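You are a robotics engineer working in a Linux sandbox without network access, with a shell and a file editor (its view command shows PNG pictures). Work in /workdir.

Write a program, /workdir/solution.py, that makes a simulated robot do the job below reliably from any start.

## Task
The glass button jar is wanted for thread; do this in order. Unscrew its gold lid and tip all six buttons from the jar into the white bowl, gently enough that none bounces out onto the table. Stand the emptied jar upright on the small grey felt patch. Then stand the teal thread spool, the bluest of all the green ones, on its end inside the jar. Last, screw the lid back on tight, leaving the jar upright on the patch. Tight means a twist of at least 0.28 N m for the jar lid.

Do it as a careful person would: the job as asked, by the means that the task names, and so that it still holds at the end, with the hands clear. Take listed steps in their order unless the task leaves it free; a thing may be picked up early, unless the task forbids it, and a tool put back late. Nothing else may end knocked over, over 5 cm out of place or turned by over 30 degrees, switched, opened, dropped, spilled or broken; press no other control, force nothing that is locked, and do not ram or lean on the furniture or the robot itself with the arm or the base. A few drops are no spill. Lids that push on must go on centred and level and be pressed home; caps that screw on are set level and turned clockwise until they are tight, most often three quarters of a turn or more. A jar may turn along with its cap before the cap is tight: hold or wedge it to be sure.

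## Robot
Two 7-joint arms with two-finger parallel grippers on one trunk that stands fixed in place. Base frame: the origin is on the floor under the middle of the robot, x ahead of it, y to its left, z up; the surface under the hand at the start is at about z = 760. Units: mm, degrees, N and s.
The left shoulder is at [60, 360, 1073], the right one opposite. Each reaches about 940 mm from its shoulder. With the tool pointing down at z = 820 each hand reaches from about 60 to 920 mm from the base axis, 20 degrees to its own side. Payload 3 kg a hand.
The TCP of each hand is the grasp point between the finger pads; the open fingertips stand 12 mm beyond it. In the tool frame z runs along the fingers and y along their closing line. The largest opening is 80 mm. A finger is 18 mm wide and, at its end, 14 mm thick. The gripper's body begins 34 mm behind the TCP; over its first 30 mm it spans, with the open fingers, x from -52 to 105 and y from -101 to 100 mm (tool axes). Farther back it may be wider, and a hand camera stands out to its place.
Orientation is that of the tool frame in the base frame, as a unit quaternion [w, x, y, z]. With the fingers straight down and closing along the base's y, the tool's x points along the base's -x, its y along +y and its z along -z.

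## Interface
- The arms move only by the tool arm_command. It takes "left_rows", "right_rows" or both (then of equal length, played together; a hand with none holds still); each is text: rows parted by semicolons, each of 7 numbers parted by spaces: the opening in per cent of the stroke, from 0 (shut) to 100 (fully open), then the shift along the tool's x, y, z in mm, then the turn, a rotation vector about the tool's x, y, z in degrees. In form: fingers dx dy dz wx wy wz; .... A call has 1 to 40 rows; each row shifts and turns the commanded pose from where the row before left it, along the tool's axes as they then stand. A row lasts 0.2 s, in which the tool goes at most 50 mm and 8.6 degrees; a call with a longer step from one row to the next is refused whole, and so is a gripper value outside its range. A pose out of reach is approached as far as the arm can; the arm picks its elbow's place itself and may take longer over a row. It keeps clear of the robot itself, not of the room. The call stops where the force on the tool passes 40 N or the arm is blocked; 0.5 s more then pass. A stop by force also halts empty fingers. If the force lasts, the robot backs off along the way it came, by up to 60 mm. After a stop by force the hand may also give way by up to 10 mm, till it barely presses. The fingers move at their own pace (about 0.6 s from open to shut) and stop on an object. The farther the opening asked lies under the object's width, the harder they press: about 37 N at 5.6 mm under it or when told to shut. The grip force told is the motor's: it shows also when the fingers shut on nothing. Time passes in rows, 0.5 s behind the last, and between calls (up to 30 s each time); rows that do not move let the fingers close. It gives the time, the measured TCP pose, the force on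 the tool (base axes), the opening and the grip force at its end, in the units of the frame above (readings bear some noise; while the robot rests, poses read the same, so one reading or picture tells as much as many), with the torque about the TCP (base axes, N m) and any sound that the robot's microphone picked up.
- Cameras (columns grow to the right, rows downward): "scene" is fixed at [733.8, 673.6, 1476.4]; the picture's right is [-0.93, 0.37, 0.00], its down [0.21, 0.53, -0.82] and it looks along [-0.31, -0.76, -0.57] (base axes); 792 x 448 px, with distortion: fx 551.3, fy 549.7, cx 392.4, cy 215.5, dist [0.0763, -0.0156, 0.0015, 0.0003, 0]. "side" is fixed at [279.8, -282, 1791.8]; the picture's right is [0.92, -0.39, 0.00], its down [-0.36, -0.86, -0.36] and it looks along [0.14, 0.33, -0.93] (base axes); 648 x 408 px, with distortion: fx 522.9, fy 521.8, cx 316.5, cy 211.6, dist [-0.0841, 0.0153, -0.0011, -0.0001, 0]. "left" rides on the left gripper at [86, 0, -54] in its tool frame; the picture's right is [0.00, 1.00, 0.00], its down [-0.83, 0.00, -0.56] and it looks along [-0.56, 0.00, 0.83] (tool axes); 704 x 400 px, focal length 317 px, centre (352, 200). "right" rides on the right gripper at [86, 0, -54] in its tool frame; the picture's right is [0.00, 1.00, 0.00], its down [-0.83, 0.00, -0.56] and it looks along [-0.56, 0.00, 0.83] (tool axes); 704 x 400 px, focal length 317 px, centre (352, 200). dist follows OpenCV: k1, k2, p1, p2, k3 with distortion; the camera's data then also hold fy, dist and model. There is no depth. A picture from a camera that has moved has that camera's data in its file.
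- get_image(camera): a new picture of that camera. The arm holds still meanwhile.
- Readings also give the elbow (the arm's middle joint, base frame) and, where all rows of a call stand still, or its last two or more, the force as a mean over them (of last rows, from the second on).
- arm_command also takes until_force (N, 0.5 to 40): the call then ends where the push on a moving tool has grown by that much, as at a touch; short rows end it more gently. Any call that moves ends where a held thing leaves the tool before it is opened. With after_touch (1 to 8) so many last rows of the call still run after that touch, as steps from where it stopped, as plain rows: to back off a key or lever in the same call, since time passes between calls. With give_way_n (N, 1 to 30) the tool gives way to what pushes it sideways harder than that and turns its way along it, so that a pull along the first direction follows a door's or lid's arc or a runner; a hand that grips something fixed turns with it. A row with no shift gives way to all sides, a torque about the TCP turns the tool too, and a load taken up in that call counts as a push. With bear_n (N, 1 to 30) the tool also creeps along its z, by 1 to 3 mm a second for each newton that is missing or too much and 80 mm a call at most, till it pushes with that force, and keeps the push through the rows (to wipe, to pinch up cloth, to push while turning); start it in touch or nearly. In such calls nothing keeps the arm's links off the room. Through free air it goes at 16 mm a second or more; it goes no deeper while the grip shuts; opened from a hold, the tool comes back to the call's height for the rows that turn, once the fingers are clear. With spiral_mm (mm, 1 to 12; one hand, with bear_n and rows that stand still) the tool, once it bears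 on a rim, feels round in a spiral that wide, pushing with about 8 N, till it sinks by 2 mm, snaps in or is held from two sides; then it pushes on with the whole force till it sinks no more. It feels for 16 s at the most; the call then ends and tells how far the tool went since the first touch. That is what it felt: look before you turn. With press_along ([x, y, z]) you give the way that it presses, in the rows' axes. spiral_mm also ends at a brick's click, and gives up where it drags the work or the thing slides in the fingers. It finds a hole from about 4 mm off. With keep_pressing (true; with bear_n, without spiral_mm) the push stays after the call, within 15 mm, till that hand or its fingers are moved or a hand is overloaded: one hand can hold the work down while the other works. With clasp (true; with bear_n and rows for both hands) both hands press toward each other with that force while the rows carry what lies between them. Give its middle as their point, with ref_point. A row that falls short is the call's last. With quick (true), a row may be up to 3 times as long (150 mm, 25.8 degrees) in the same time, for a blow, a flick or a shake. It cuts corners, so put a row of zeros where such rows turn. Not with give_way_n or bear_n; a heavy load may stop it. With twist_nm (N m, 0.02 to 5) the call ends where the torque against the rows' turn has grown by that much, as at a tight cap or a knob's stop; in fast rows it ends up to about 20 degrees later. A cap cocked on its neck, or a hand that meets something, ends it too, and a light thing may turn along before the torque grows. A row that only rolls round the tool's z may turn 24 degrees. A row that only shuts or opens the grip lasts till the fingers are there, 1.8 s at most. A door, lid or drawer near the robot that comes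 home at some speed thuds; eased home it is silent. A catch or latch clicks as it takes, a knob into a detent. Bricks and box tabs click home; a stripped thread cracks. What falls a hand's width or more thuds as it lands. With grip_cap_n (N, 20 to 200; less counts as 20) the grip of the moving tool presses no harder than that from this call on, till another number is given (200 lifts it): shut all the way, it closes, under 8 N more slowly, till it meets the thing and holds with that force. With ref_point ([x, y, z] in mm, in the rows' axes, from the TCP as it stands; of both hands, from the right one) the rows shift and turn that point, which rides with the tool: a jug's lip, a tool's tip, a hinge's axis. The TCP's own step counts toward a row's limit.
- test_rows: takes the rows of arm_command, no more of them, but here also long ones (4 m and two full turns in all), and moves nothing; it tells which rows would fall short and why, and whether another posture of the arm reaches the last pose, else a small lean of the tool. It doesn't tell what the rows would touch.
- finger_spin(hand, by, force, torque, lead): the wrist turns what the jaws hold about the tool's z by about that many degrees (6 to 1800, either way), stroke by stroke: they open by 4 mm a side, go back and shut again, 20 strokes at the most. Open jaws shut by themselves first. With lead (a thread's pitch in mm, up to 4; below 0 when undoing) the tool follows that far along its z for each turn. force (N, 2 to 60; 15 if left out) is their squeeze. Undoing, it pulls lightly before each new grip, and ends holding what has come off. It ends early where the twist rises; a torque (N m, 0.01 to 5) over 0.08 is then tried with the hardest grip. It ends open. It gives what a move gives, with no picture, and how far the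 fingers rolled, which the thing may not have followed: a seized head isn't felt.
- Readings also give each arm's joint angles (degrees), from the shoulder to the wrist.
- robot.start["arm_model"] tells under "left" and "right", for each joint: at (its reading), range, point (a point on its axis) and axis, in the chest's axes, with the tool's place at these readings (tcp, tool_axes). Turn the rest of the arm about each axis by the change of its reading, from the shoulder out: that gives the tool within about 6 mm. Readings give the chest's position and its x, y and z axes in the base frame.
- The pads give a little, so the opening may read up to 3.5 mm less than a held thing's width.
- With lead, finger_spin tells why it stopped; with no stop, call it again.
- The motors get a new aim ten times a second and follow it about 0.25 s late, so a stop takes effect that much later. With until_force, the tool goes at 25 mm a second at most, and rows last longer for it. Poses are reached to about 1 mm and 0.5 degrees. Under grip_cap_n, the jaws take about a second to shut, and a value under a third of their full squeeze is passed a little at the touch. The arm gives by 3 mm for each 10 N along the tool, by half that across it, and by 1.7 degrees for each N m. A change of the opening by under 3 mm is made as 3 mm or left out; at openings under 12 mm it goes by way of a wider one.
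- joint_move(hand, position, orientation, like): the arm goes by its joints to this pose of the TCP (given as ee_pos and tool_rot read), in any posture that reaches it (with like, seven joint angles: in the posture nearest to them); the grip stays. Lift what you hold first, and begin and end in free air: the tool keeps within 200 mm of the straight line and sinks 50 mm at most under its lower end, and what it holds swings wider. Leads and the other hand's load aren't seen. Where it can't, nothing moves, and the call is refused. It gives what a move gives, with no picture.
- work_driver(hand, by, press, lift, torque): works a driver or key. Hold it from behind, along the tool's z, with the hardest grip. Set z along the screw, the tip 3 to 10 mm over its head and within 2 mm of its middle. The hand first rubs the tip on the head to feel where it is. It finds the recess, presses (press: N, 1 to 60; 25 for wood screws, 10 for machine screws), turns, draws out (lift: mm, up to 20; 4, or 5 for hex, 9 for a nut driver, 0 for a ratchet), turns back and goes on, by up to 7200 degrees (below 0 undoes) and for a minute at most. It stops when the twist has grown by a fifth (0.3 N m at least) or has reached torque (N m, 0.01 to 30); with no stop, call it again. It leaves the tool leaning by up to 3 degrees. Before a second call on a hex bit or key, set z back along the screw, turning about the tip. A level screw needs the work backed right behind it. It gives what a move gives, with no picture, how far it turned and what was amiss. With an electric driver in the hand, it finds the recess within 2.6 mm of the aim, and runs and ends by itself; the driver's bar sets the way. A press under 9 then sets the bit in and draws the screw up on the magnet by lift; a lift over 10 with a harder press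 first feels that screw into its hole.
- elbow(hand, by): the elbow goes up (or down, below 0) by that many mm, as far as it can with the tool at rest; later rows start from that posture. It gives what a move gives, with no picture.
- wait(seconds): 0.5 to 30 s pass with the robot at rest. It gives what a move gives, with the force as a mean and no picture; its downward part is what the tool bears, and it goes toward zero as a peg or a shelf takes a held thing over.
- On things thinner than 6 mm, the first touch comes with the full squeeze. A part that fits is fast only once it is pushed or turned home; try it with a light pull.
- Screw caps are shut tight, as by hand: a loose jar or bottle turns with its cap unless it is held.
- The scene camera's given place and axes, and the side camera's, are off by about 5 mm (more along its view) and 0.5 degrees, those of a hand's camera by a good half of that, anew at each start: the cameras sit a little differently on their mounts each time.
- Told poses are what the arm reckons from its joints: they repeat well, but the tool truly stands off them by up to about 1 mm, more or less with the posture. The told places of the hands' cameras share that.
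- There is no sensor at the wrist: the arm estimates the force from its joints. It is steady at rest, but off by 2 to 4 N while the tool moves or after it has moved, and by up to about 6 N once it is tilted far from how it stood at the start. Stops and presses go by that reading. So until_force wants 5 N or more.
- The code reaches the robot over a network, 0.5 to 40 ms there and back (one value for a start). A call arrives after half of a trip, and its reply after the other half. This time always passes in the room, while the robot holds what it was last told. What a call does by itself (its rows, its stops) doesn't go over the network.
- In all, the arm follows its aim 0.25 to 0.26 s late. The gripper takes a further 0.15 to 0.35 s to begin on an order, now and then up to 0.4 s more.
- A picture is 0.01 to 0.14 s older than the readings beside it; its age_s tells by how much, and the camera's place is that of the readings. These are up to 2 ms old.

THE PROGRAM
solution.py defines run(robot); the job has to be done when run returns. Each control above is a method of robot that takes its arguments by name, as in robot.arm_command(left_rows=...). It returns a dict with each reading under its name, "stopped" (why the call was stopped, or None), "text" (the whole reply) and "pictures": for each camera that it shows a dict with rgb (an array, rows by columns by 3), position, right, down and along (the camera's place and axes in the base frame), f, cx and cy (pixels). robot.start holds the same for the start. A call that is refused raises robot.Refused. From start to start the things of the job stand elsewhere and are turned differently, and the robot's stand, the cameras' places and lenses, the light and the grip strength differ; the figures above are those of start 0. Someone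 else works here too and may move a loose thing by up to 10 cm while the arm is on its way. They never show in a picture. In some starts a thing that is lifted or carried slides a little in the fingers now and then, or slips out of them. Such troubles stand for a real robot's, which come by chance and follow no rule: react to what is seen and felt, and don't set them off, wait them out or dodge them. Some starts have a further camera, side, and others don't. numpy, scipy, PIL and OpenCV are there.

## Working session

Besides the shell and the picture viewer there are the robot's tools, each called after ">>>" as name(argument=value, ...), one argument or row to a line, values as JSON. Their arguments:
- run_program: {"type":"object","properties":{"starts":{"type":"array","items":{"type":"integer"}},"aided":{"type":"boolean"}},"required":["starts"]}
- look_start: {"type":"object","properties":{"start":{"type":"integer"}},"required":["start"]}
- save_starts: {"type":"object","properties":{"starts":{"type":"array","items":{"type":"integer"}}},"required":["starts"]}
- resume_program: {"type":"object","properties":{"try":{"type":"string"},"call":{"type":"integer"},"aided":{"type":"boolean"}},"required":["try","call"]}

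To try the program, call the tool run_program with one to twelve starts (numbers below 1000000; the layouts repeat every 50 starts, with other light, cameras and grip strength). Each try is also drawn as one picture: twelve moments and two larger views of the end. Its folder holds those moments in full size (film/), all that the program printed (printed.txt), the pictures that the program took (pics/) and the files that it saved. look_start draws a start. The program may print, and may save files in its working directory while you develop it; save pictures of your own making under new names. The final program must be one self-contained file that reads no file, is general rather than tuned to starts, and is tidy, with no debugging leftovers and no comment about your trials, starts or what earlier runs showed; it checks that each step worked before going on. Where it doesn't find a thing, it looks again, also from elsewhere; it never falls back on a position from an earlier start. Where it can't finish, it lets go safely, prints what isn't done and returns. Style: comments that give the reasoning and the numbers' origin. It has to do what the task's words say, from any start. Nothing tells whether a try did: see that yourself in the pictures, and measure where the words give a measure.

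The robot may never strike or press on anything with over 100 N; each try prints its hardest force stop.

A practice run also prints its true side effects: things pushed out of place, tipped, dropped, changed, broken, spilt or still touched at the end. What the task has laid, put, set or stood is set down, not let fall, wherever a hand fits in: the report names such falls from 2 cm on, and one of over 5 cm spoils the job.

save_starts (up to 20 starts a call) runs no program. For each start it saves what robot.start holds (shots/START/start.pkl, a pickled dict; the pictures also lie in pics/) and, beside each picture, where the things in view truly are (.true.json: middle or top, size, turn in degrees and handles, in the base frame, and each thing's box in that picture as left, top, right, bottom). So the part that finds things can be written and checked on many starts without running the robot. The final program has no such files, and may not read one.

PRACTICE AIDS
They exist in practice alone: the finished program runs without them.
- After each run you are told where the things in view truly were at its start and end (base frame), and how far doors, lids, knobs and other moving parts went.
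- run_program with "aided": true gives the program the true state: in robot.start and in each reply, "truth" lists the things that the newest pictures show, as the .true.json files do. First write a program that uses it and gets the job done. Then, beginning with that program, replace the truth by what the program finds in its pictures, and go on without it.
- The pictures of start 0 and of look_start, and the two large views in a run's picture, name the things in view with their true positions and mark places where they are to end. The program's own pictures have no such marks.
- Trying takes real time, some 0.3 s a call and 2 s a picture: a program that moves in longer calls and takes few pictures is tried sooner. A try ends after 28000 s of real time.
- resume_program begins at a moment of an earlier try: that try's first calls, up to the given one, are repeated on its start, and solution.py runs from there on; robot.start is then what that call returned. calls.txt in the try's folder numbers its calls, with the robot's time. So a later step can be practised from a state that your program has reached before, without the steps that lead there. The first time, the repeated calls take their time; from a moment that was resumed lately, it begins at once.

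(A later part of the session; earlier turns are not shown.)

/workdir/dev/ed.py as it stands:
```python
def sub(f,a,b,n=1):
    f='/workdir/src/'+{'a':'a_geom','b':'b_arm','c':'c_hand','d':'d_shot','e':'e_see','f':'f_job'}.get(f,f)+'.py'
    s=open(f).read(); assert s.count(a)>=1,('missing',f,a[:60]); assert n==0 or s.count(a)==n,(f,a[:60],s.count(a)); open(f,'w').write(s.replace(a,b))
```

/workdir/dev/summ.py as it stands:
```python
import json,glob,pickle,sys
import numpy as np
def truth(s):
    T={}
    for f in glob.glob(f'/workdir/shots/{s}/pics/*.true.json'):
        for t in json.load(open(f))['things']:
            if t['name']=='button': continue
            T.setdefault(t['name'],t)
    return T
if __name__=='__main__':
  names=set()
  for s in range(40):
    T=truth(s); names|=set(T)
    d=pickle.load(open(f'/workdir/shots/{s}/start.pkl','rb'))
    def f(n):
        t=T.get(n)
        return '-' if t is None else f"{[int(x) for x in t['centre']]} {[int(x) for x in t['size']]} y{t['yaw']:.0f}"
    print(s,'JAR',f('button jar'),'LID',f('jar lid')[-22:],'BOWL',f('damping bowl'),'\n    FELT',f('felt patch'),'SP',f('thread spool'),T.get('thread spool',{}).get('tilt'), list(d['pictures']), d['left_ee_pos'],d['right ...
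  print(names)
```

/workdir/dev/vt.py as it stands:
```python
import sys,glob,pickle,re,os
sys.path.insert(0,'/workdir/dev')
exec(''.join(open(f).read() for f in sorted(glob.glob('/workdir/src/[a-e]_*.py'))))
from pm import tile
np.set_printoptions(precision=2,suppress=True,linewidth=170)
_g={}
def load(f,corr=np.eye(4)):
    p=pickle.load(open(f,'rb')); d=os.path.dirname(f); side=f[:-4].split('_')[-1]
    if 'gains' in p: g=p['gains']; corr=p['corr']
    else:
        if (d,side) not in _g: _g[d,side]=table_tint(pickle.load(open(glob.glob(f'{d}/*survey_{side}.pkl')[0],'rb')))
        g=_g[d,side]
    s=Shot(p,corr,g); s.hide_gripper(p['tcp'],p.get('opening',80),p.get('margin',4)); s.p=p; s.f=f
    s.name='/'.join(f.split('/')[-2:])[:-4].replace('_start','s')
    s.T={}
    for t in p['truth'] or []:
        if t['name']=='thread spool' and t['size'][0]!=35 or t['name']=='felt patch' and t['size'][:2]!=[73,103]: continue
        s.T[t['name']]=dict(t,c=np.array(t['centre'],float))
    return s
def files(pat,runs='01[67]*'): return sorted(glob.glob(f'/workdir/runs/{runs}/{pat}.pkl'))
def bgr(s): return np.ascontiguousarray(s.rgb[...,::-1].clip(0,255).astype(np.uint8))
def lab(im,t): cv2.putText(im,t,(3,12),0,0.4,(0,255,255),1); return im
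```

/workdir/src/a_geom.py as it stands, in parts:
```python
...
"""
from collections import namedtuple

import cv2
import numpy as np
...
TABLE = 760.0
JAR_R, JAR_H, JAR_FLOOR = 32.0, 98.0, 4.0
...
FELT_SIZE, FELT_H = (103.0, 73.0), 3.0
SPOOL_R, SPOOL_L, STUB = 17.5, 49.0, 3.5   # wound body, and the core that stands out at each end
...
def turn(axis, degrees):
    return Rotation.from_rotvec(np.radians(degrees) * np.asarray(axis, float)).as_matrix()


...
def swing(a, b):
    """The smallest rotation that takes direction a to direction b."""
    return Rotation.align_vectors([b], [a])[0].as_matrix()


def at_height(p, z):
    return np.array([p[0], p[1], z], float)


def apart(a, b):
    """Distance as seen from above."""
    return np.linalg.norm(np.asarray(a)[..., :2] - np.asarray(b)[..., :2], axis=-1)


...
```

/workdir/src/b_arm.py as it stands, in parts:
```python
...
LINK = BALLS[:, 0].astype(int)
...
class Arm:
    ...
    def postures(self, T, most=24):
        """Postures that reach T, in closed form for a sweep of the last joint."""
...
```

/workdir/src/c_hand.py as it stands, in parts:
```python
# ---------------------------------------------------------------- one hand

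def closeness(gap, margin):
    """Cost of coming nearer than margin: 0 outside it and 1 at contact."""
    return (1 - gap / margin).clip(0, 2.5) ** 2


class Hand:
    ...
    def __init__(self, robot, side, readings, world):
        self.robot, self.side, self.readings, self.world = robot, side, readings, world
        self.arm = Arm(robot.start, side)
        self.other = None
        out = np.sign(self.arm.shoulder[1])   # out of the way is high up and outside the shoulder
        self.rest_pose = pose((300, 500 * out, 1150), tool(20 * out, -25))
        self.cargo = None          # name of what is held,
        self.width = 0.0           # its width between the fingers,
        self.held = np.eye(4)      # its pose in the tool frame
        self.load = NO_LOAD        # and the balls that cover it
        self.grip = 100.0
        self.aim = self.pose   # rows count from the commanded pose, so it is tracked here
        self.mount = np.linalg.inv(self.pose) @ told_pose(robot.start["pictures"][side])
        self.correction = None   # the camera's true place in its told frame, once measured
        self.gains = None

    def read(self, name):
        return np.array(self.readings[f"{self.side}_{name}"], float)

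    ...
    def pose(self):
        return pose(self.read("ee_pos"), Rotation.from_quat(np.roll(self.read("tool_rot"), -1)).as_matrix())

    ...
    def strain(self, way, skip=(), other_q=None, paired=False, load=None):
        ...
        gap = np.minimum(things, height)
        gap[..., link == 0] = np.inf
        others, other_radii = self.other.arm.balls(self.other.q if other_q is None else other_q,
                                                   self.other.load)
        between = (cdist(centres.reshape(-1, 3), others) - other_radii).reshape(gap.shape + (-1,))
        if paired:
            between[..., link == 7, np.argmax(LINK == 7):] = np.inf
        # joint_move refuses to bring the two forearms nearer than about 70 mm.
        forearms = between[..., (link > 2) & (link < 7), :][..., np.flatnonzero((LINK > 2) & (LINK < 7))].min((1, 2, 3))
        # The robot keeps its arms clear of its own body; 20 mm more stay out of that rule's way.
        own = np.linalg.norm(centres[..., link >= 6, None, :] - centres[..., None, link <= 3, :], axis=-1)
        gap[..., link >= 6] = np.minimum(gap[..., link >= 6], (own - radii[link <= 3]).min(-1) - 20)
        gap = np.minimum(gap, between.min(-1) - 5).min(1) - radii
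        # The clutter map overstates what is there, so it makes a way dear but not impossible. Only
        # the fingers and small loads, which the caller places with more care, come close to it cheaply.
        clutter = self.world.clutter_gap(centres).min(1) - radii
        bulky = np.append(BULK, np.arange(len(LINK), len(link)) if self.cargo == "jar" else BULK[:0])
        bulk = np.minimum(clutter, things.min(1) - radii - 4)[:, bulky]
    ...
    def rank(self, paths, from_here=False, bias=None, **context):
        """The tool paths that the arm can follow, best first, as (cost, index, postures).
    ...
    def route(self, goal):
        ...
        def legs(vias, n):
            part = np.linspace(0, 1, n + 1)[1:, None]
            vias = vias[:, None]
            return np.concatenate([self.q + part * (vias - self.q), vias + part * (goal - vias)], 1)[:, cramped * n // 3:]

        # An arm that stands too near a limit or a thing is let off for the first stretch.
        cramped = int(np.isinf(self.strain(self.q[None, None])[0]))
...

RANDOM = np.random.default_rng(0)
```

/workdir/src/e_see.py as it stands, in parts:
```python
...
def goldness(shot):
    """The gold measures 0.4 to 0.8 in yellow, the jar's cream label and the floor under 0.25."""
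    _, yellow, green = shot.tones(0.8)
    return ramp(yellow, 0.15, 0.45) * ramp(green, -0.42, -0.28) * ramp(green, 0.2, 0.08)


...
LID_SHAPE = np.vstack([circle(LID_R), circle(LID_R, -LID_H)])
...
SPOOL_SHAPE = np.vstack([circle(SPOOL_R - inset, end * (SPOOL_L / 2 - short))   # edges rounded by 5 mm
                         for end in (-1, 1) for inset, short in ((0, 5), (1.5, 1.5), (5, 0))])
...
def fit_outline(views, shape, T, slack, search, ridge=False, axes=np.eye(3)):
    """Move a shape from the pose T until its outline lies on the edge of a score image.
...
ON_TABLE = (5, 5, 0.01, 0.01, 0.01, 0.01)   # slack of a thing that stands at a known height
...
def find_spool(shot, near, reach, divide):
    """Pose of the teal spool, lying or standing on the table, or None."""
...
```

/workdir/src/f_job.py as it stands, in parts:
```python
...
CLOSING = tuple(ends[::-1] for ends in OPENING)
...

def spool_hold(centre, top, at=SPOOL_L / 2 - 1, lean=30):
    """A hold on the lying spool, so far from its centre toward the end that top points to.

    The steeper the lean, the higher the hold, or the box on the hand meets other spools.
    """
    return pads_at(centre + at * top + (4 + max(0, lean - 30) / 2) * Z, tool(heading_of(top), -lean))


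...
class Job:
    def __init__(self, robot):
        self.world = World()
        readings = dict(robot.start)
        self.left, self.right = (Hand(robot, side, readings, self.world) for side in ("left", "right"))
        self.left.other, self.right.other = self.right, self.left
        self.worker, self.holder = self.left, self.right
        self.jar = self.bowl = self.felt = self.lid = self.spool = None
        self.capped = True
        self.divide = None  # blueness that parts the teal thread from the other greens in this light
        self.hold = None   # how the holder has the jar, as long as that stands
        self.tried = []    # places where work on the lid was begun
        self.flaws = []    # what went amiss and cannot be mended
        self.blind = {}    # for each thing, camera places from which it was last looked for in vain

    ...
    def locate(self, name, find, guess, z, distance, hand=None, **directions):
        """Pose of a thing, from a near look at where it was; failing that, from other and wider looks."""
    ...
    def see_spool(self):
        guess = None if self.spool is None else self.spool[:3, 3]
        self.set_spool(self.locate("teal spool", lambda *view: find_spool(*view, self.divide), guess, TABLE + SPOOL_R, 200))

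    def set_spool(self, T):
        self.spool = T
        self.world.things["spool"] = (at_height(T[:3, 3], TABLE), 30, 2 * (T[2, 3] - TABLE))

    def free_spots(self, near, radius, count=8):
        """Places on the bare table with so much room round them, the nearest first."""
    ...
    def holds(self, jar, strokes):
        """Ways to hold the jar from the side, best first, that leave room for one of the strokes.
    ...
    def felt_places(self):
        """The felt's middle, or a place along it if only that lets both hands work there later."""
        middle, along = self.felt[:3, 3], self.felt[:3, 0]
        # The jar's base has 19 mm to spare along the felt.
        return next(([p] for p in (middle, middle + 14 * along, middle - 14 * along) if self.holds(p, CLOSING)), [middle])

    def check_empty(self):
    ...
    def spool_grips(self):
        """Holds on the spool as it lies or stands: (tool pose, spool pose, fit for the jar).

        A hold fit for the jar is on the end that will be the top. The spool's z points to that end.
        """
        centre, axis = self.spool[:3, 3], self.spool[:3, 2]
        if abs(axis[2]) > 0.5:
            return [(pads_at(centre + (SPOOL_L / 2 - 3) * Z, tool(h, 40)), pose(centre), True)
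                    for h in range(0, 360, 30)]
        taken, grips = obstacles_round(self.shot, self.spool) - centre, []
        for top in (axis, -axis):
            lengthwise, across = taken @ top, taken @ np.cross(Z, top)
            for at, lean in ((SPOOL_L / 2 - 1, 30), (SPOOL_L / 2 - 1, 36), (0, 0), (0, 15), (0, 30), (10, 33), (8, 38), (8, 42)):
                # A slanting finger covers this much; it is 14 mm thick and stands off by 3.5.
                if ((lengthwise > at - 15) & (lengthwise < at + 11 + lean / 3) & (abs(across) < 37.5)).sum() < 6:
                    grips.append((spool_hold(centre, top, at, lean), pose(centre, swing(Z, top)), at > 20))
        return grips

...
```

```bash
cd /workdir && cat src/e_see.py
```

```text
# ---------------------------------------------------------------- finding things

def ramp(value, zero, one):
    return ((value - zero) / (one - zero)).clip(0, 1)


def goldness(shot):
    """The gold measures 0.4 to 0.8 in yellow, the jar's cream label and the floor under 0.25."""
    _, yellow, green = shot.tones(0.8)
    return ramp(yellow, 0.15, 0.45) * ramp(green, -0.42, -0.28) * ramp(green, 0.2, 0.08)


def thin_gold(shot, place):
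    """Goldness of what is as thin as the neck's ring at that place. The lid may lie right behind it."""
    gold = goldness(shot)
    size = int(9 * shot.focal[0] / np.linalg.norm(place - shot.place))
    return gold - ndimage.grey_opening(gold, (size, size))


def greens(shot, sigma):
    """How surely a pixel is green thread, and how blue that green is (0 none, 1 cyan)."""
    r, g, b = blur(shot.rgb, sigma).transpose(2, 0, 1)
    green = ramp(np.log((g + 8) / (r + 8)), 0.15, 0.5) * (g > 0.95 * b)
    return green, (b - r) / np.maximum(g - r, 6)


def tealness(shot, divide):
    """How surely a pixel is green thread with a blueness over divide."""
    return greens(shot, 0.8)[0] * ramp(greens(shot, 1.5)[1], divide - 0.1, divide + 0.05)


def circle(radius, z=0.0):
    a = np.linspace(0, 2 * np.pi, 60, endpoint=False)
    return np.column_stack([radius * np.cos(a), radius * np.sin(a), np.full(60, z)])


# Points whose hull is each thing's outline, in its own frame. The lid's origin is the middle of its
# top, the jar's that of its base, the spool's its centre with z along the core.
LID_SHAPE = np.vstack([circle(LID_R), circle(LID_R, -LID_H)])
CAPPED_SHAPE = np.vstack([circle(LID_R), circle(LID_R - 0.5, RING_H - LID_TOP)])
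RING_SHAPE = circle(RING_R, RING_H)
JAR_SHAPE = np.vstack([circle(JAR_R + 1), circle(JAR_R + 1, 70), circle(LID_R + 1, LID_TOP + 1)])
SPOOL_SHAPE = np.vstack([circle(SPOOL_R - inset, end * (SPOOL_L / 2 - short))   # edges rounded by 5 mm
                         for end in (-1, 1) for inset, short in ((0, 5), (1.5, 1.5), (5, 0))])
FELT_SHAPE = np.array([(a * FELT_SIZE[0] / 2, b * FELT_SIZE[1] / 2, 0) for a in (-1, 1) for b in (-1, 1)])


def outline(shot, points):
    """Sides of the convex outline of points in the picture: starts, vectors, outward normals."""
    uv = shot.project(points)
    corners = uv[cv2.convexHull(uv.astype(np.float32), returnPoints=False)[:, 0]]
    sides = np.roll(corners, -1, 0) - corners
    return corners, sides, unit(sides[:, ::-1] * (1, -1))


def fit_outline(views, shape, T, slack, search, ridge=False, axes=np.eye(3)):
    """Move a shape from the pose T until its outline lies on the edge of a score image.

    views are (shot, score) pairs, with the score high inside the thing, or along a thin ridge.
    slack is how far each of the shifts along, and turns about, the axes may be expected to go.
    search is how many mm off the outline may be. Gives the pose and the share of the visible
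    outline that was found.
    """
    def placed(x):
        x = x * slack
        return pose(T[:3, 3] + axes @ x[:3], turn(axes @ x[3:], 1) @ T[:3, :3])

    def offsets(x):
        points = shape @ placed(x)[:3, :3].T + placed(x)[:3, 3]
        parts = []
        for (shot, _), edge in zip(views, edges):
            corners, _, normals = outline(shot, points)
            parts.append((edge @ normals.T - (corners * normals).sum(1)).max(1))
        return np.concatenate(parts)

    def misfit(x):
        # Edges far off the outline belong to something else and count less and less. Neighbouring
        # edge points err together, so all of them count as about a dozen good to a pixel.
        d = offsets(x) / spread
        return np.append(0.3 * spread * np.sign(d) * np.sqrt(np.log1p(d * d)), x)

    slack, x = np.array(slack, float), np.zeros(6)
    for width in (search, search, search / 2, search / 4, 0):
        edges, tried = [], 0
        for shot, score in views:
            corners, sides, normals = outline(shot, shape @ placed(x)[:3, :3].T + placed(x)[:3, 3])
            ends = np.cumsum(np.linalg.norm(sides, axis=1))
            along = (np.arange(150) + 0.5) * ends[-1] / 150
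            i = np.searchsorted(ends, along)
            spots = corners[i] + sides[i] - unit(sides[i]) * (ends[i] - along)[:, None]
            per_mm = shot.focal[0] / max((placed(x)[:3, :3] @ shape.mean(0) + placed(x)[:3, 3] - shot.place)
                                         @ shot.frame[:3, 2], 30)
            reach = 4 + width * per_mm
            t = np.arange(-reach, reach + 0.1, 0.25)
            profiles = sample(score, spots[:, None] + t[:, None] * normals[i][:, None])
            if ridge:   # matched to the ring's 3 mm wire
                response = ndimage.gaussian_filter1d(profiles, 4 * max(per_mm, 1), axis=1)
            else:       # a full step comes out near 1
                response = -16 * ndimage.gaussian_filter1d(profiles, 4, axis=1, order=1)
            best = (response * np.exp(-0.5 * (t / reach) ** 2)).argmax(1)
            edge = spots + t[best, None] * normals[i]
            shown = sample(shot.shown, np.stack([spots, edge])).min(0) > 0.99
            found = shown & (response[np.arange(150), best] > 0.15) & (abs(t[best]) < reach - 0.5)
            edges.append(edge[found])
            tried += shown.sum()
        if sum(map(len, edges)) < 20:
            return T, 0.0
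        spread = max(1.0, reach / 5)
        x = least_squares(misfit, x, diff_step=None, max_nfev=15).x
    return placed(x), (abs(offsets(x)) < max(1.5, 0.7 * per_mm)).sum() / max(tried, 50)


def correlate(image, kernel):
    return cv2.filter2D(image.astype(np.float32), -1, kernel.astype(np.float32), borderType=cv2.BORDER_CONSTANT)


def stencil(reach, scale):
    steps = scale * np.arange(-int(reach / scale), int(reach / scale) + 1)
    return np.meshgrid(steps, steps, indexing="ij")


def mean_under(values, valid, kernel, least=0.6):
    """Mean of the valid values under a kernel; where less than least of it is seen, it fades."""
    return correlate(values * valid, kernel) / np.maximum(correlate(valid, kernel), least * kernel.sum())


def peak(score, points):
    i = np.unravel_index(score.argmax(), score.shape)
    return points[i], score[i]


ON_TABLE = (5, 5, 0.01, 0.01, 0.01, 0.01)   # slack of a thing that stands at a known height
ANY_HEIGHT = (5, 5, 10, 0.01, 0.01, 0.01)
ANY_WAY = (5, 5, 5, 8, 8, 8)


def find_lid(shot, z, near, reach, shape=LID_SHAPE, slack=ON_TABLE):
    """Pose of a gold lid whose top is at about the level z, or None."""
    gold = goldness(shot)
    values, valid, points = shot.plan(gold, z, near, reach + 40, 2.0)
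    radius = np.hypot(*stencil(40, 2.0))
    score = mean_under(values, valid, radius < LID_R - 2) - mean_under(values, valid, abs(radius - LID_R - 8) < 4)
    for _ in range(3):
        centre, match = peak(score, points)
        if match < 0.35:
            break
        T, share = fit_outline([(shot, gold)], shape, pose(centre), slack, 10)
        if share > 0.6:
            return T
        score[apart(points, centre) < 40] = 0
    return None


def open_side_up(shot, top):
    """Whether a slanting view looks into the lid. Over its flat top the yellow varies by 0.2 at the
    most, and across the hollow with its deep gold wall by 0.55 or more."""
    values, valid, points = shot.plan(shot.tones(1.0)[1], top[2], top, LID_R, 1.0)
    return np.ptp(np.percentile(values[valid & (apart(points, top) < LID_R - 5)], (5, 95))) > 0.37


def find_ring(shot, base, near, reach, slack=ON_TABLE):
    """Pose of the open jar, standing at the level base, from the gold ring on its neck; or None."""
    gold = thin_gold(shot, at_height(near, base + RING_H))
    values, valid, points = shot.plan(gold, base + RING_H, near, reach + 40, 1.5)
    off = np.hypot(*stencil(36, 1.5)) - RING_R
    wire, within, without = (mean_under(values, valid, abs(off - d) < 2) for d in (0, -7, 7))
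    centre, match = peak(wire - np.maximum(within, without), points)
    T, share = fit_outline([(shot, gold)], RING_SHAPE, pose(at_height(centre, base)), slack, 6, ridge=True)
    return T if match > 0.1 and share > 0.55 else None


def find_held_ring(shot, hand, jar):
    """Pose of the open jar in the fingers of a hand, near the pose jar; or None.

    The pads let it slide along the tool's x and z and swing about its y, and in no other way.
    """
    axes, ring = hand[:3, :3], jar @ pose(RING_H * Z)
    gold = thin_gold(shot, ring[:3, 3])
    x, z = stencil(30, 2.0)
    middles = ring[:3, 3] + np.outer(x, axes[:, 0]) + np.outer(z, axes[:, 2])
    best = (-1, ring)
    for angle in range(-32, 33, 4):
        R = turn(axes[:, 1], angle) @ ring[:3, :3]
        uv = shot.project(middles[:, None] + circle(RING_R) @ R.T)
        seen = sample(shot.shown, uv)
        middle, match = peak((sample(gold, uv) * seen).sum(1) / np.maximum(seen.sum(1), 45), middles)
        best = max(best, (match, pose(middle, R)), key=lambda b: b[0])
    T, share = fit_outline([(shot, gold)], circle(RING_R), best[1], (4, 1, 4, 1, 8, 1), 4, True, axes)
    return T @ pose(-RING_H * Z) if share > 0.6 else None


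def slopes(shot, z, near, reach, scale):
    """Plan view of the sharp edges (gradient per mm), of brightness and of colourfulness.

    Shadows have soft borders, and taking out the blurred gradient drops them.
    """
    light, yellow, green = shot.tones(0.7)
    values, valid, points = shot.plan(np.dstack([light, np.hypot(yellow, green)]), z, near, reach, scale)
    light, colour = values.transpose(2, 0, 1)
    dx, dy = np.gradient(blur(light, 0.8) - blur(light, 3), scale)
    return dx, dy, light, blur(colour, 2), ndimage.binary_erosion(valid, iterations=2), points


def find_bowl(shot, near, reach, least=0.7):
    """Pose of the bowl's foot, or None, and its match.

    White on white, it shows by its rim, of which the share least has to be in view.
    """
    dx, dy, light, colour, valid, points = slopes(shot, TABLE + BOWL_H, near, reach + 70, 1.5)
    if not valid.any():
        return None, 0.0
    weight = valid * (dx * dx + dy * dy) / (dx * dx + dy * dy + 0.003 ** 2)
    x, y = stencil(66, 1.5)
    radius = np.hypot(x, y)
    rim = abs(radius - BOWL_R + 1) < 2.5
    # Even multiples of the angle let dark-to-light and light-to-dark edges count alike, and three
    # of them make the match sharp in direction: a rim scores over 0.44, other things up to 0.3.
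    score = sum(correlate(weight * wave(k * np.arctan2(dy, dx)), rim * wave(k * np.arctan2(y, x)))
                for k in (2, 4, 6) for wave in (np.cos, np.sin)) / 3
    score /= np.maximum(correlate(valid, rim), least * rim.sum())
    white = (colour < 0.15) & (light > np.percentile(light[valid], 75) - 0.9)
    score *= ramp(mean_under(white, valid, abs(radius - 50) < 8, 0.8 * least), 0.3, 0.7)
    centre, match = peak(score * (points[..., 0] > GRID_ORIGIN[0] + 60) * (apart(points, near) < reach + 10), points)
    # With so little room to stray in, a close search can trust a weaker match.
    return pose(at_height(centre, TABLE)) if match > (0.36 if reach > 30 else 0.25) else None, match


def find_felt(shot, near, reach, jar=None, was=None):
    """Pose of the felt's top, or None, and its match.

    It is a plain and colourless rectangle, darker than the table by 0.4 to 1 in log brightness.
    Most of its border has to be in view, unless the jar is close enough to hide it. One corner alone
    fits two ways, so a match counts for less the more it differs from the felt's last pose, was.
    """
    dx, dy, light, colour, valid, points = slopes(shot, TABLE + FELT_H, near, reach + 70, 2.0)
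    if not valid.any():
        return None, 0.0
    least = 0.7 if jar is None else np.interp(apart(points, jar), (40, 130, 180), (0.3, 0.4, 0.7))
    size = np.sqrt(dx * dx + dy * dy + 0.015 ** 2)
    dx, dy = dx / size * valid, dy / size * valid
    grey = (colour < 0.2) * (size < 0.03) * (abs(light - np.percentile(light[valid], 75) + 0.8) < 0.55)
    x, y = stencil(68, 2.0)
    best = (0, 0, None)
    for heading in range(0, 180, 4):
        u, v = toward(heading)[:2], toward(heading + 90)[:2]
        a, b = x * u[0] + y * u[1], x * v[0] + y * v[1]
        over_a, over_b = abs(a) - FELT_SIZE[0] / 2, abs(b) - FELT_SIZE[1] / 2
        border = abs(np.maximum(over_a, over_b)) < 2
        normal = np.where((over_a > over_b)[..., None], np.sign(a)[..., None] * u, np.sign(b)[..., None] * v)
        score = ((correlate(dx, border * normal[..., 0]) + correlate(dy, border * normal[..., 1]))
                 / np.maximum(correlate(valid, border), least * border.sum()))
        inside = abs(np.maximum(over_a, over_b) + 9) < 4
        score *= mean_under(grey, valid, inside, least - 0.25)
        belief = score if was is None else (score * np.interp(apart(points, was[:3, 3]), (8, 20), (1, 0.85))
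                                            * (1 if abs(toward(heading) @ was[:3, 0]) > 0.9 else 0.65))
        match, weight = peak(belief, score)
        best = max(best, (weight, match, pose(peak(belief, points)[0], turn(Z, heading))), key=lambda b: b[0])
    _, match, T = best
    return T if match > (0.55 if reach > 150 else 0.5) else None, match


def buttons_in(shot, jar):
    """Whether anything shows on the floor of the jar, seen from straight above.

    Buttons that slid back mostly stand on edge along the wall, so the level of their middles counts.
    Even so, 15 square mm of each stand out: by 0.13 in log brightness if it is black or white, else
    by 0.1 in yellowness. The felt under the bare glass stays below 0.11 and 0.03.
    """
    values, _, points = shot.plan(np.dstack(shot.tones(0.7)[:2]), jar[2] + JAR_FLOOR + 11, jar, 32, 0.5)
    floor = (apart(points, jar) < 27.5).astype(np.float32)[..., None]
    around = blur(values * floor, 6) / np.maximum(blur(floor, 6), 1e-3)[..., None]
    marked = abs(blur(floor * (values - around), 1.4)) > (0.115, 0.06)
    return marked.sum((0, 1)).max() * 0.5 ** 2 > 15


def dark_spots(shot, near, reach):
    """Places, on a 2 mm grid, where something small and dark lies on white, as most of the buttons do."""
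    values, valid, points = shot.plan(np.log(blur(shot.rgb, 1.0).min(2) + 8), TABLE + 6, near, reach, 2.0)
    dark = ndimage.grey_closing(values, (25, 25)) - values > 0.5
    return points[ndimage.binary_opening(dark & valid, iterations=2)]


def bluest_green(shot, near, reach):
    """The bluest patch of green thread as wide as a spool: its middle, its blueness, and the next one's."""
    green, blue = greens(shot, 1.0)
    values, valid, points = shot.plan(np.dstack([green, green * blue]), TABLE + 25, near, reach + 15, 2.0)
    patch = np.hypot(*stencil(12, 2.0)) < 12
    share, blueness = (mean_under(v, valid, patch) for v in values.transpose(2, 0, 1))
    solid = mean_under(ndimage.binary_fill_holes(values[..., 0] > 0.5), valid, patch)   # the core leaves a hole
    score = blueness / np.maximum(share, 0.5) * (solid > 0.85)
    centre, best = peak(score, points)
    return centre, best, score[apart(points, centre) > SPOOL_L].max()


def teal_among_greens(views):
    """Place of the bluest green spool, and the blueness that divides it from the other greens.

    The light's colour shifts them all, so the divide is set halfway between the bluest and the
    next, and 0.03 lower for the arm's shadow. Gives None if no spool stands out.
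    """
    finds = [bluest_green(shot, middle, 650) for shot, middle in views]
    place, best, _ = max(finds, key=lambda find: find[1])
    halfway = [(first + second) / 2 for p, first, second in finds if apart(p, place) < SPOOL_L and first > second > 0]
    return (place, np.median(halfway) - 0.03) if halfway and best > 0.5 else (None, 0.55)


def find_spool(shot, near, reach, divide):
    """Pose of the teal spool, lying or standing on the table, or None."""
    centre, blueness, _ = bluest_green(shot, near, reach)
    if blueness < divide:
        return None
    teal = tealness(shot, divide)
    values, _, points = shot.plan(teal, TABLE + SPOOL_R, centre, 60, 1.0)
    labels, _ = ndimage.label(ndimage.binary_opening(ndimage.binary_fill_holes(values > 0.5), iterations=4))
    patch = points[labels == max(labels[55:66, 55:66].max(), 1)]
    if len(patch) < 500:
        return None
    middle, lengthwise = patch.mean(0), np.linalg.eigh(np.cov(patch.T))[1][:, 2]
    lying = fit_outline([(shot, teal)], SPOOL_SHAPE, pose(middle, swing(Z, lengthwise)), (5, 5, 0.01, 0.01, 0.01, 15), 6)
    middle = shot.hit(shot.project(middle), TABLE + SPOOL_L / 2 + STUB)
    standing = fit_outline([(shot, teal)], SPOOL_SHAPE, pose(middle), ON_TABLE, 6)
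    T, share = max(lying, standing, key=lambda fit: fit[1])
    return T if share > 0.45 else None


def spool_lean(shot, jar):
    """How far the core is off the middle of the thread, seen from straight above; None if the jar
    holds no spool. Resting on the thread's edge, 16 degrees over, the spool shows 4 mm or more."""
    values, _, points = shot.plan(greens(shot, 0.8)[0], jar[2] + JAR_FLOOR + STUB + SPOOL_L, jar, JAR_R, 0.5)
    whole = ndimage.binary_fill_holes(values > 0.5)
    core = ndimage.binary_opening(whole & (values <= 0.5), iterations=5)
    if whole.sum() * 0.5 ** 2 < 0.6 * np.pi * SPOOL_R ** 2:
        return None
    return apart(points[core].mean(0), points[whole].mean(0)) if core.any() else SPOOL_R


def bare_table(shot):
    """Mask of the table's bare top: the largest smooth and colourless stretch of the picture."""
    light, yellow, green = shot.tones(1.2)
    rough = np.hypot(*np.gradient(light)) > 0.022
    level = np.percentile(light[shot.shown > 0], 75)
    plain = ~rough & (np.hypot(yellow, green) < 0.16) & (light > level - 1.0) & (shot.shown > 0)
    # Specks are grain or stains; opening then cuts the leaks through faint outlines.
    labels, _ = ndimage.label(~plain, np.ones((3, 3)))
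    plain |= np.bincount(labels.ravel())[labels] < 25
    labels, _ = ndimage.label(ndimage.binary_opening(plain, np.hypot(*stencil(4, 1)) < 4.5))
    sizes = np.bincount(labels.ravel())
    sizes[0] = 0
    return labels == sizes.argmax()


def stereo_points(first, second):
    """Points that stand above the table, from two shots of which second is taken further right."""
    uv = np.dstack(np.indices(first.shown.shape)[::-1]) + 0.5
    ground = first.hit(uv, TABLE)
    # Laid over each other at the table's level, the shots differ only by the parallax of height.
    there = second.project(ground)
    pair = [np.log(rgb + 8) for rgb in (first.rgb, sample(second.rgb, there))]
    pair = [(128 + 70 * (blur(p, 0.8) - np.median(p))).clip(0, 255).astype(np.uint8) for p in pair]
    matcher = cv2.StereoSGBM_create(minDisparity=-4, numDisparities=96, blockSize=7, P1=1200, P2=6000,
                                    uniquenessRatio=15, speckleWindowSize=200, speckleRange=1)
    parallax = matcher.compute(*(np.pad(p, ((0, 0), (96, 4), (0, 0)), "edge") for p in pair))[:, 96:-4] / 16
    good = ((parallax > 0) & (first.shown > 0) & ~bare_table(first)
            & (sample(second.shown, there - np.dstack([parallax, 0 * parallax])) > 0.99))
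    sight = ground[good] - first.place
    base = np.linalg.norm(second.place - first.place)
    return first.place + sight / (1 + parallax[good] * (sight @ first.frame[:3, 2]) / (first.focal[0] * base))[:, None]


def clutter_map(pairs):
    """Height of whatever stands on each cell of the map, and the cells seen to be bare."""
    points = np.vstack([stereo_points(*pair) for pair in pairs])
    bare = np.zeros(GRID_SHAPE, bool)
    for shot in (shot for pair in pairs for shot in pair):
        table = bare_table(shot).astype(np.float32)
        bare |= sample(table, shot.project(grid_points())) > 0.99
        # A point through which some camera sees bare table is a false match.
        uv = shot.project(points).astype(int).clip(0, np.array(table.shape[::-1]) - 1)
        points = points[table[uv[:, 1], uv[:, 0]] == 0]
    cells = np.rint((points[:, :2] - GRID_ORIGIN) / CELL).astype(int)
    inside = ((cells >= 0) & (cells < GRID_SHAPE)).all(1)
    heights = np.zeros(GRID_SHAPE)
    np.maximum.at(heights, tuple(cells[inside].T), points[inside, 2] - TABLE)
    heights = ndimage.median_filter(heights, 3)
    # Bare table also shows under what juts out from a tall thing, such as a lever. The ends of such
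    # thin parts are seen poorly, so all that is tall is grown by 20 mm.
    tall = heights > 200
    tall &= ndimage.binary_propagation(tall & ~bare, mask=ndimage.binary_dilation(tall, iterations=6))
    grown = ndimage.maximum_filter((heights + 20) * tall, footprint=np.hypot(*stencil(20, CELL)) <= 20)
    return np.maximum(np.maximum(heights, 15) * ~bare, grown), bare


def obstacles_round(shot, spool):
    """Places at half a spool's height, near the teal one, where there is something else."""
    green = greens(shot, 1.0)[0] > 0.5
    itself = ndimage.binary_dilation(shot.cover(SPOOL_SHAPE @ spool[:3, :3].T + spool[:3, 3]), iterations=3)
    # Contact shadows and cores border on the thread; they are not things of their own.
    other = ~bare_table(shot) & ~ndimage.binary_dilation(green, iterations=22)
    taken = ndimage.binary_opening((green & ~itself) | other, iterations=2)
    values, valid, points = shot.plan(taken.astype(np.float32), spool[2, 3], spool[:3, 3], 90, 1.5)
    return points[(values > 0.5) & valid]


def camera_correction(sightings):
    """The camera's true place in its told frame, from (told frame, pose) sightings of the lid.

    The lid stands still at a known height, so all that differs between the sightings is the
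    camera's doing. The priors are the 3 mm and 0.3 degrees that the cameras are said to be off.
    Also gives the worst misfit in mm.
    """
    seen = [(told, np.linalg.inv(told) @ T[:, 3]) for told, T in sightings]

    def misfit(x):
        correction = pose(x[:3], turn(x[3:6], 1))
        tops = np.array([(told @ correction @ local)[:3] for told, local in seen])
        return np.concatenate([(tops - at_height(x[6:], TABLE + LID_TOP)).ravel() / 0.5, x[:3] / 3, x[3:6] / 0.3])

    fit = least_squares(misfit, np.append(np.zeros(6), sightings[0][1][:2, 3]))
    return pose(fit.x[:3], turn(fit.x[3:6], 1)), 0.5 * abs(fit.fun[:-6]).max()
```

```bash
cd /workdir && awk 'length>120 {print FILENAME": "FNR": "length}' src/*.py; python3 - <<'P'
import re,glob,ast
s=''.join(open(f).read() for f in sorted(glob.glob('src/*.py')))
t=ast.parse(s)
names=set()
for n in ast.walk(t):
    if isinstance(n,(ast.FunctionDef,ast.ClassDef)): names.add(n.name)
for n in t.body:
    if isinstance(n,ast.Assign):
        for x in ast.walk(n.targets[0]):
            if isinstance(x,ast.Name): names.add(x.id)
for n in sorted(names):
    c=len(re.findall(r'\b'+n+r'\b',s))
    if c<2: print('unused',n)
P
python3 -m pyflakes --version; python3 -m pycodestyle --version
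```

```text
src/c_hand.py: 111: 122
src/e_see.py: 319: 121
src/f_job.py: 174: 125
src/f_job.py: 288: 124
src/f_job.py: 481: 123
src/f_job.py: 581: 147
src/f_job.py: 678: 122
src/f_job.py: 736: 129
src/f_job.py: 950: 122
src/f_job.py: 979: 121
unused FELT_SHAPE
python3.13: No module named pyflakes
python3.13: No module named pycodestyle
```

```bash
cd /workdir && grep -n FELT_SHAPE -r dev src | head; python3 - <<'P'
exec(open('dev/ed.py').read())
sub('c','''        forearms = between[..., (link > 2) & (link < 7), :][..., np.flatnonzero((LINK > 2) & (LINK < 7))].min((1, 2, 3))
''','''        forearms = between[..., FOREARM_BALLS, :][..., FOREARM_BALLS].min((1, 2, 3))
''') if False else None
P
sed -n 111p src/c_hand.py; sed -n 319p src/e_see.py; for n in 174 288 481 581 678 736 950 979; do sed -n ${n}p src/f_job.py; done
```

```text
dev/b_felt.py:17:            if P is not None: cv2.polylines(im,[s.project(FELT_SHAPE[[0,1,3,2]]@P[:3,:3].T+P[:3,3]).astype(np.int32)],True,col)
src/e_see.py:45:FELT_SHAPE = np.array([(a * FELT_SIZE[0] / 2, b * FELT_SIZE[1] / 2, 0) for a in (-1, 1) for b in (-1, 1)])
            return np.concatenate([self.q + part * (vias - self.q), vias + part * (goal - vias)], 1)[:, cramped * n // 3:]
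    lying = fit_outline([(shot, teal)], SPOOL_SHAPE, pose(middle, swing(Z, lengthwise)), (5, 5, 0.01, 0.01, 0.01, 15), 6)
        own = np.any([apart(points, p) < radius + 22 for p, radius in places + [(p, 40) for p in seen if p is not spool]], 0)
        self.set_spool(self.locate("teal spool", lambda *view: find_spool(*view, self.divide), guess, TABLE + SPOOL_R, 200))
        spots = [p for p in self.free_spots((at_height(near, TABLE) + between) / 2, JAR_R + 40, 10) if apart(p, near) > 50]
            easy = {i // 6 for cost, i, _ in hold.holder.other.rank(picks, other_q=hold.holder.arm.postures(hold.holder.rest_pose)[0]) if cost < 6}
        return next(([p] for p in (middle, middle + 14 * along, middle - 14 * along) if self.holds(p, CLOSING)), [middle])
            for at, lean in ((SPOOL_L / 2 - 1, 30), (SPOOL_L / 2 - 1, 36), (0, 0), (0, 15), (0, 30), (10, 33), (8, 38), (8, 42)):
        lids = [pose(middle, turn(Z, yaw) @ across @ turn(Z, roll)) for yaw in (-25, 0, 25) for roll in range(0, 360, 30)]
            T, share = fit_outline([(shot, goldness(shot))], LID_SHAPE, worker.pose @ worker.held, (3, 3, 3, 5, 5, 5), 6)
```

```bash
cd /workdir && cp -r src /tmp/src_before_tidy && python3 - <<'P'
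exec(open('dev/ed.py').read())
sub('c','''            vias = vias[:, None]
            return np.concatenate([self.q + part * (vias - self.q), vias + part * (goal - vias)], 1)[:, cramped * n // 3:]
''','''            vias = vias[:, None]
            way = np.concatenate([self.q + part * (vias - self.q), vias + part * (goal - vias)], 1)
            return way[:, cramped * n // 3:]
''')
sub('c','''

RANDOM = np.random.default_rng(0)
''','')
sub('c','''        self.gains = None

''','''        self.gains = None        # white balance of that camera
        self.random = RANDOM

''') if False else None
sub('c','''        self.gains = None

''','''        self.gains = None        # its white balance

''')
sub('c','''one hand

def closeness''','''one hand

RANDOM = np.random.default_rng(0)   # proposes detours


def closeness''')
sub('e','''FELT_SHAPE = np.array([(a * FELT_SIZE[0] / 2, b * FELT_SIZE[1] / 2, 0) for a in (-1, 1) for b in (-1, 1)])
''','')
sub('e','''    lying = fit_outline([(shot, teal)], SPOOL_SHAPE, pose(middle, swing(Z, lengthwise)), (5, 5, 0.01, 0.01, 0.01, 15), 6)
''','''    lying = fit_outline([(shot, teal)], SPOOL_SHAPE, pose(middle, swing(Z, lengthwise)), ON_TABLE[:5] + (15,), 6)
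''')
sub('e','least_squares(misfit, x, diff_step=None, max_nfev=15)','least_squares(misfit, x, max_nfev=15)')
sub('f','''        own = np.any([apart(points, p) < radius + 22 for p, radius in places + [(p, 40) for p in seen if p is not spool]], 0)
''','''        places += [(p, 40) for p in seen if p is not spool]   # where they were when the map was made
        own = np.any([apart(points, p) < radius + 22 for p, radius in places], 0)
''')
sub('f','''        guess = None if self.spool is None else self.spool[:3, 3]
        self.set_spool(self.locate("teal spool", lambda *view: find_spool(*view, self.divide), guess, TABLE + SPOOL_R, 200))
''','''        guess = None if self.spool is None else self.spool[:3, 3]
        find = partial(find_spool, divide=self.divide)
        self.set_spool(self.locate("teal spool", find, guess, TABLE + SPOOL_R, 200))
''')
sub('a','''from collections import namedtuple
''','''from collections import namedtuple
from functools import partial
''')
sub('f','''        spots = [p for p in self.free_spots((at_height(near, TABLE) + between) / 2, JAR_R + 40, 10) if apart(p, near) > 50]
''','''        spots = self.free_spots((at_height(near, TABLE) + between) / 2, JAR_R + 40, 10)
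        spots = [p for p in spots if apart(p, near) > 50]
''')
sub('f','''            easy = {i // 6 for cost, i, _ in hold.holder.other.rank(picks, other_q=hold.holder.arm.postures(hold.holder.rest_pose)[0]) if cost < 6}
''','''            parked = hold.holder.arm.postures(hold.holder.rest_pose)[0]
            easy = {i // 6 for cost, i, _ in hold.holder.other.rank(picks, other_q=parked) if cost < 6}
''')
sub('f','''        # The jar's base has 19 mm to spare along the felt.
        return next(([p] for p in (middle, middle + 14 * along, middle - 14 * along) if self.holds(p, CLOSING)), [middle])
''','''        places = (middle, middle + 14 * along, middle - 14 * along)   # the jar has 19 mm to spare that way
        return next(([p] for p in places if self.holds(p, CLOSING)), [middle])
''')
sub('f','''        for top in (axis, -axis):
            lengthwise, across = taken @ top, taken @ np.cross(Z, top)
            for at, lean in ((SPOOL_L / 2 - 1, 30), (SPOOL_L / 2 - 1, 36), (0, 0), (0, 15), (0, 30), (10, 33), (8, 38), (8, 42)):
''','''        end = SPOOL_L / 2 - 1
        for top in (axis, -axis):
            lengthwise, across = taken @ top, taken @ np.cross(Z, top)
            for at, lean in ((end, 30), (end, 36), (0, 0), (0, 15), (0, 30), (10, 33), (8, 38), (8, 42)):
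''')
sub('f','pose(centre, swing(Z, top)), at > 20))','pose(centre, swing(Z, top)), at == end))')
sub('f','def spool_hold(centre, top, at=SPOOL_L / 2 - 1, lean=30):','def spool_hold(centre, top, at=SPOOL_L / 2 - 1, lean=30):')
sub('f','''        lids = [pose(middle, turn(Z, yaw) @ across @ turn(Z, roll)) for yaw in (-25, 0, 25) for roll in range(0, 360, 30)]
''','''        lids = [pose(middle, turn(Z, yaw) @ across @ turn(Z, roll))
                for yaw in (-25, 0, 25) for roll in range(0, 360, 30)]
''')
sub('f','''            T, share = fit_outline([(shot, goldness(shot))], LID_SHAPE, worker.pose @ worker.held, (3, 3, 3, 5, 5, 5), 6)
''','''            T, share = fit_outline([(shot, goldness(shot))], LID_SHAPE, worker.pose @ worker.held,
                                   (3, 3, 3, 5, 5, 5), 6)
''')
sub('f','''        self.capped = True
        self.divide = None''','''        self.capped = True
        self.shot = None   # the picture in which a thing was last located
        self.divide = None''')
P
sed -i 's/FELT_SHAPE\[/np.array([(a*51.5,b*36.5,0) for a in (-1,1) for b in (-1,1)])[/' dev/b_felt.py
awk 'length>120 {print FILENAME": "FNR": "length}' src/*.py; grep -n "find_spool" dev/fake.py dev/dbg.py; ./mk d; time python3 dev/fake.py 0 19 29 45 2>&1 | tail
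```

```text
dev/fake.py:102:      find_spool=lambda shot,near,reach,d:seen(shot,'spool',near,reach),
dev/dbg.py:124:GLOBALS = ('find_lid', 'find_ring', 'find_bowl', 'find_felt', 'find_spool', 'camera_correction', 'bluest_green', 'fit_outline')
2367 solution.py
0: t 240 cpu 4 calls 167 felt [0. 0.] tilt 170 fall 0 turn 400 | ing>", line 74, in g /   File "<string>", line 1995, in spool_to_jar /   File "<string>", line 1948, in insert_spool /   File "<string>", line 1876, in pick_spool /   File "<string>", line 1376, in see_spool /   File "<string>", line 1306, in locate / TypeError: one.<locals>.<lambda>() got an unexpected keyword argument 'divide'
19: t 239 cpu 4 calls 169 felt [ 0. -0.] tilt 170 fall 0 turn 400 | ing>", line 74, in g /   File "<string>", line 1995, in spool_to_jar /   File "<string>", line 1948, in insert_spool /   File "<string>", line 1876, in pick_spool /   File "<string>", line 1376, in see_spool /   File "<string>", line 1306, in locate / TypeError: one.<locals>.<lambda>() got an unexpected keyword argument 'divide'
29: t 255 cpu 6 calls 182 felt [0. 0.] tilt 170 fall 0 turn 400 | ing>", line 74, in g /   File "<string>", line 1995, in spool_to_jar /   File "<string>", line 1948, in insert_spool /   File "<string>", line 1876, in pick_spool /   File "<string>", line 1376, in see_spool /   File "<string>", line 1306, in locate / TypeError: one.<locals>.<lambda>() got an unexpected keyword argument 'divide'
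45: t 238 cpu 5 calls 167 felt [ 0. -0.] tilt 170 fall 0 turn 400 | ing>", line 74, in g /   File "<string>", line 1995, in spool_to_jar /   File "<string>", line 1948, in insert_spool /   File "<string>", line 1876, in pick_spool /   File "<string>", line 1376, in see_spool /   File "<string>", line 1306, in locate / TypeError: one.<locals>.<lambda>() got an unexpected keyword argument 'divide'
real	0m10.536s
user	0m19.188s
sys	0m0.520s
```

```bash
cd /workdir && sed -i 's/find_spool=lambda shot,near,reach,d:/find_spool=lambda shot,near,reach,divide:/' dev/fake.py && sed -n 118,150p dev/dbg.py; time python3 dev/fake.py 0 19 29 45 2>&1 | tail
```

```text
            work(job, proxy, RESUME[1])
        else: _real_run(proxy)
    except Exception:
        print(traceback.format_exc()[-900:]); log(traceback.format_exc())
QUIET = ('attempt', 'persist', 'on_felt', 'set_jar', 'set_lid', 'set_spool', 'set_bowl', 'level_paths', 'over_mouth', 'into_mouth', 'free_spots', 'jar_in', 'locate')
BRIEF = ('spool_grips',)
GLOBALS = ('find_lid', 'find_ring', 'find_bowl', 'find_felt', 'find_spool', 'camera_correction', 'bluest_green', 'fit_outline')
def work(job, robot, first):
    global Job
    keep = Job
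    class Skip:
        def __init__(s, r): s.on = False
        def __getattr__(s, k):
            f = getattr(job, k)
            def g():
                if k == first: s.on = True
                if s.on: return f()
            return g if k in ('survey', 'open_jar', 'pour', 'check_empty', 'jar_to_felt', 'spool_to_jar', 'close_jar') else f
    Job = Skip
    _real_run(robot)
0: t 452 cpu 6 calls 321 felt [0. 0.] tilt 170 fall 56 turn 9 | Done.
19: t 499 cpu 6 calls 352 felt [-0. -0.] tilt 170 fall 57 turn 9 | Done.
29: t 515 cpu 8 calls 368 felt [-0.  0.] tilt 170 fall 56 turn 9 | Done.
45: t 495 cpu 7 calls 352 felt [ 0. -0.] tilt 170 fall 57 turn 9 | Done.
real	0m14.495s
user	0m27.126s
sys	0m0.583s
```

```bash
cd /workdir && ./mk d
```

```text
2367 solution.py
```

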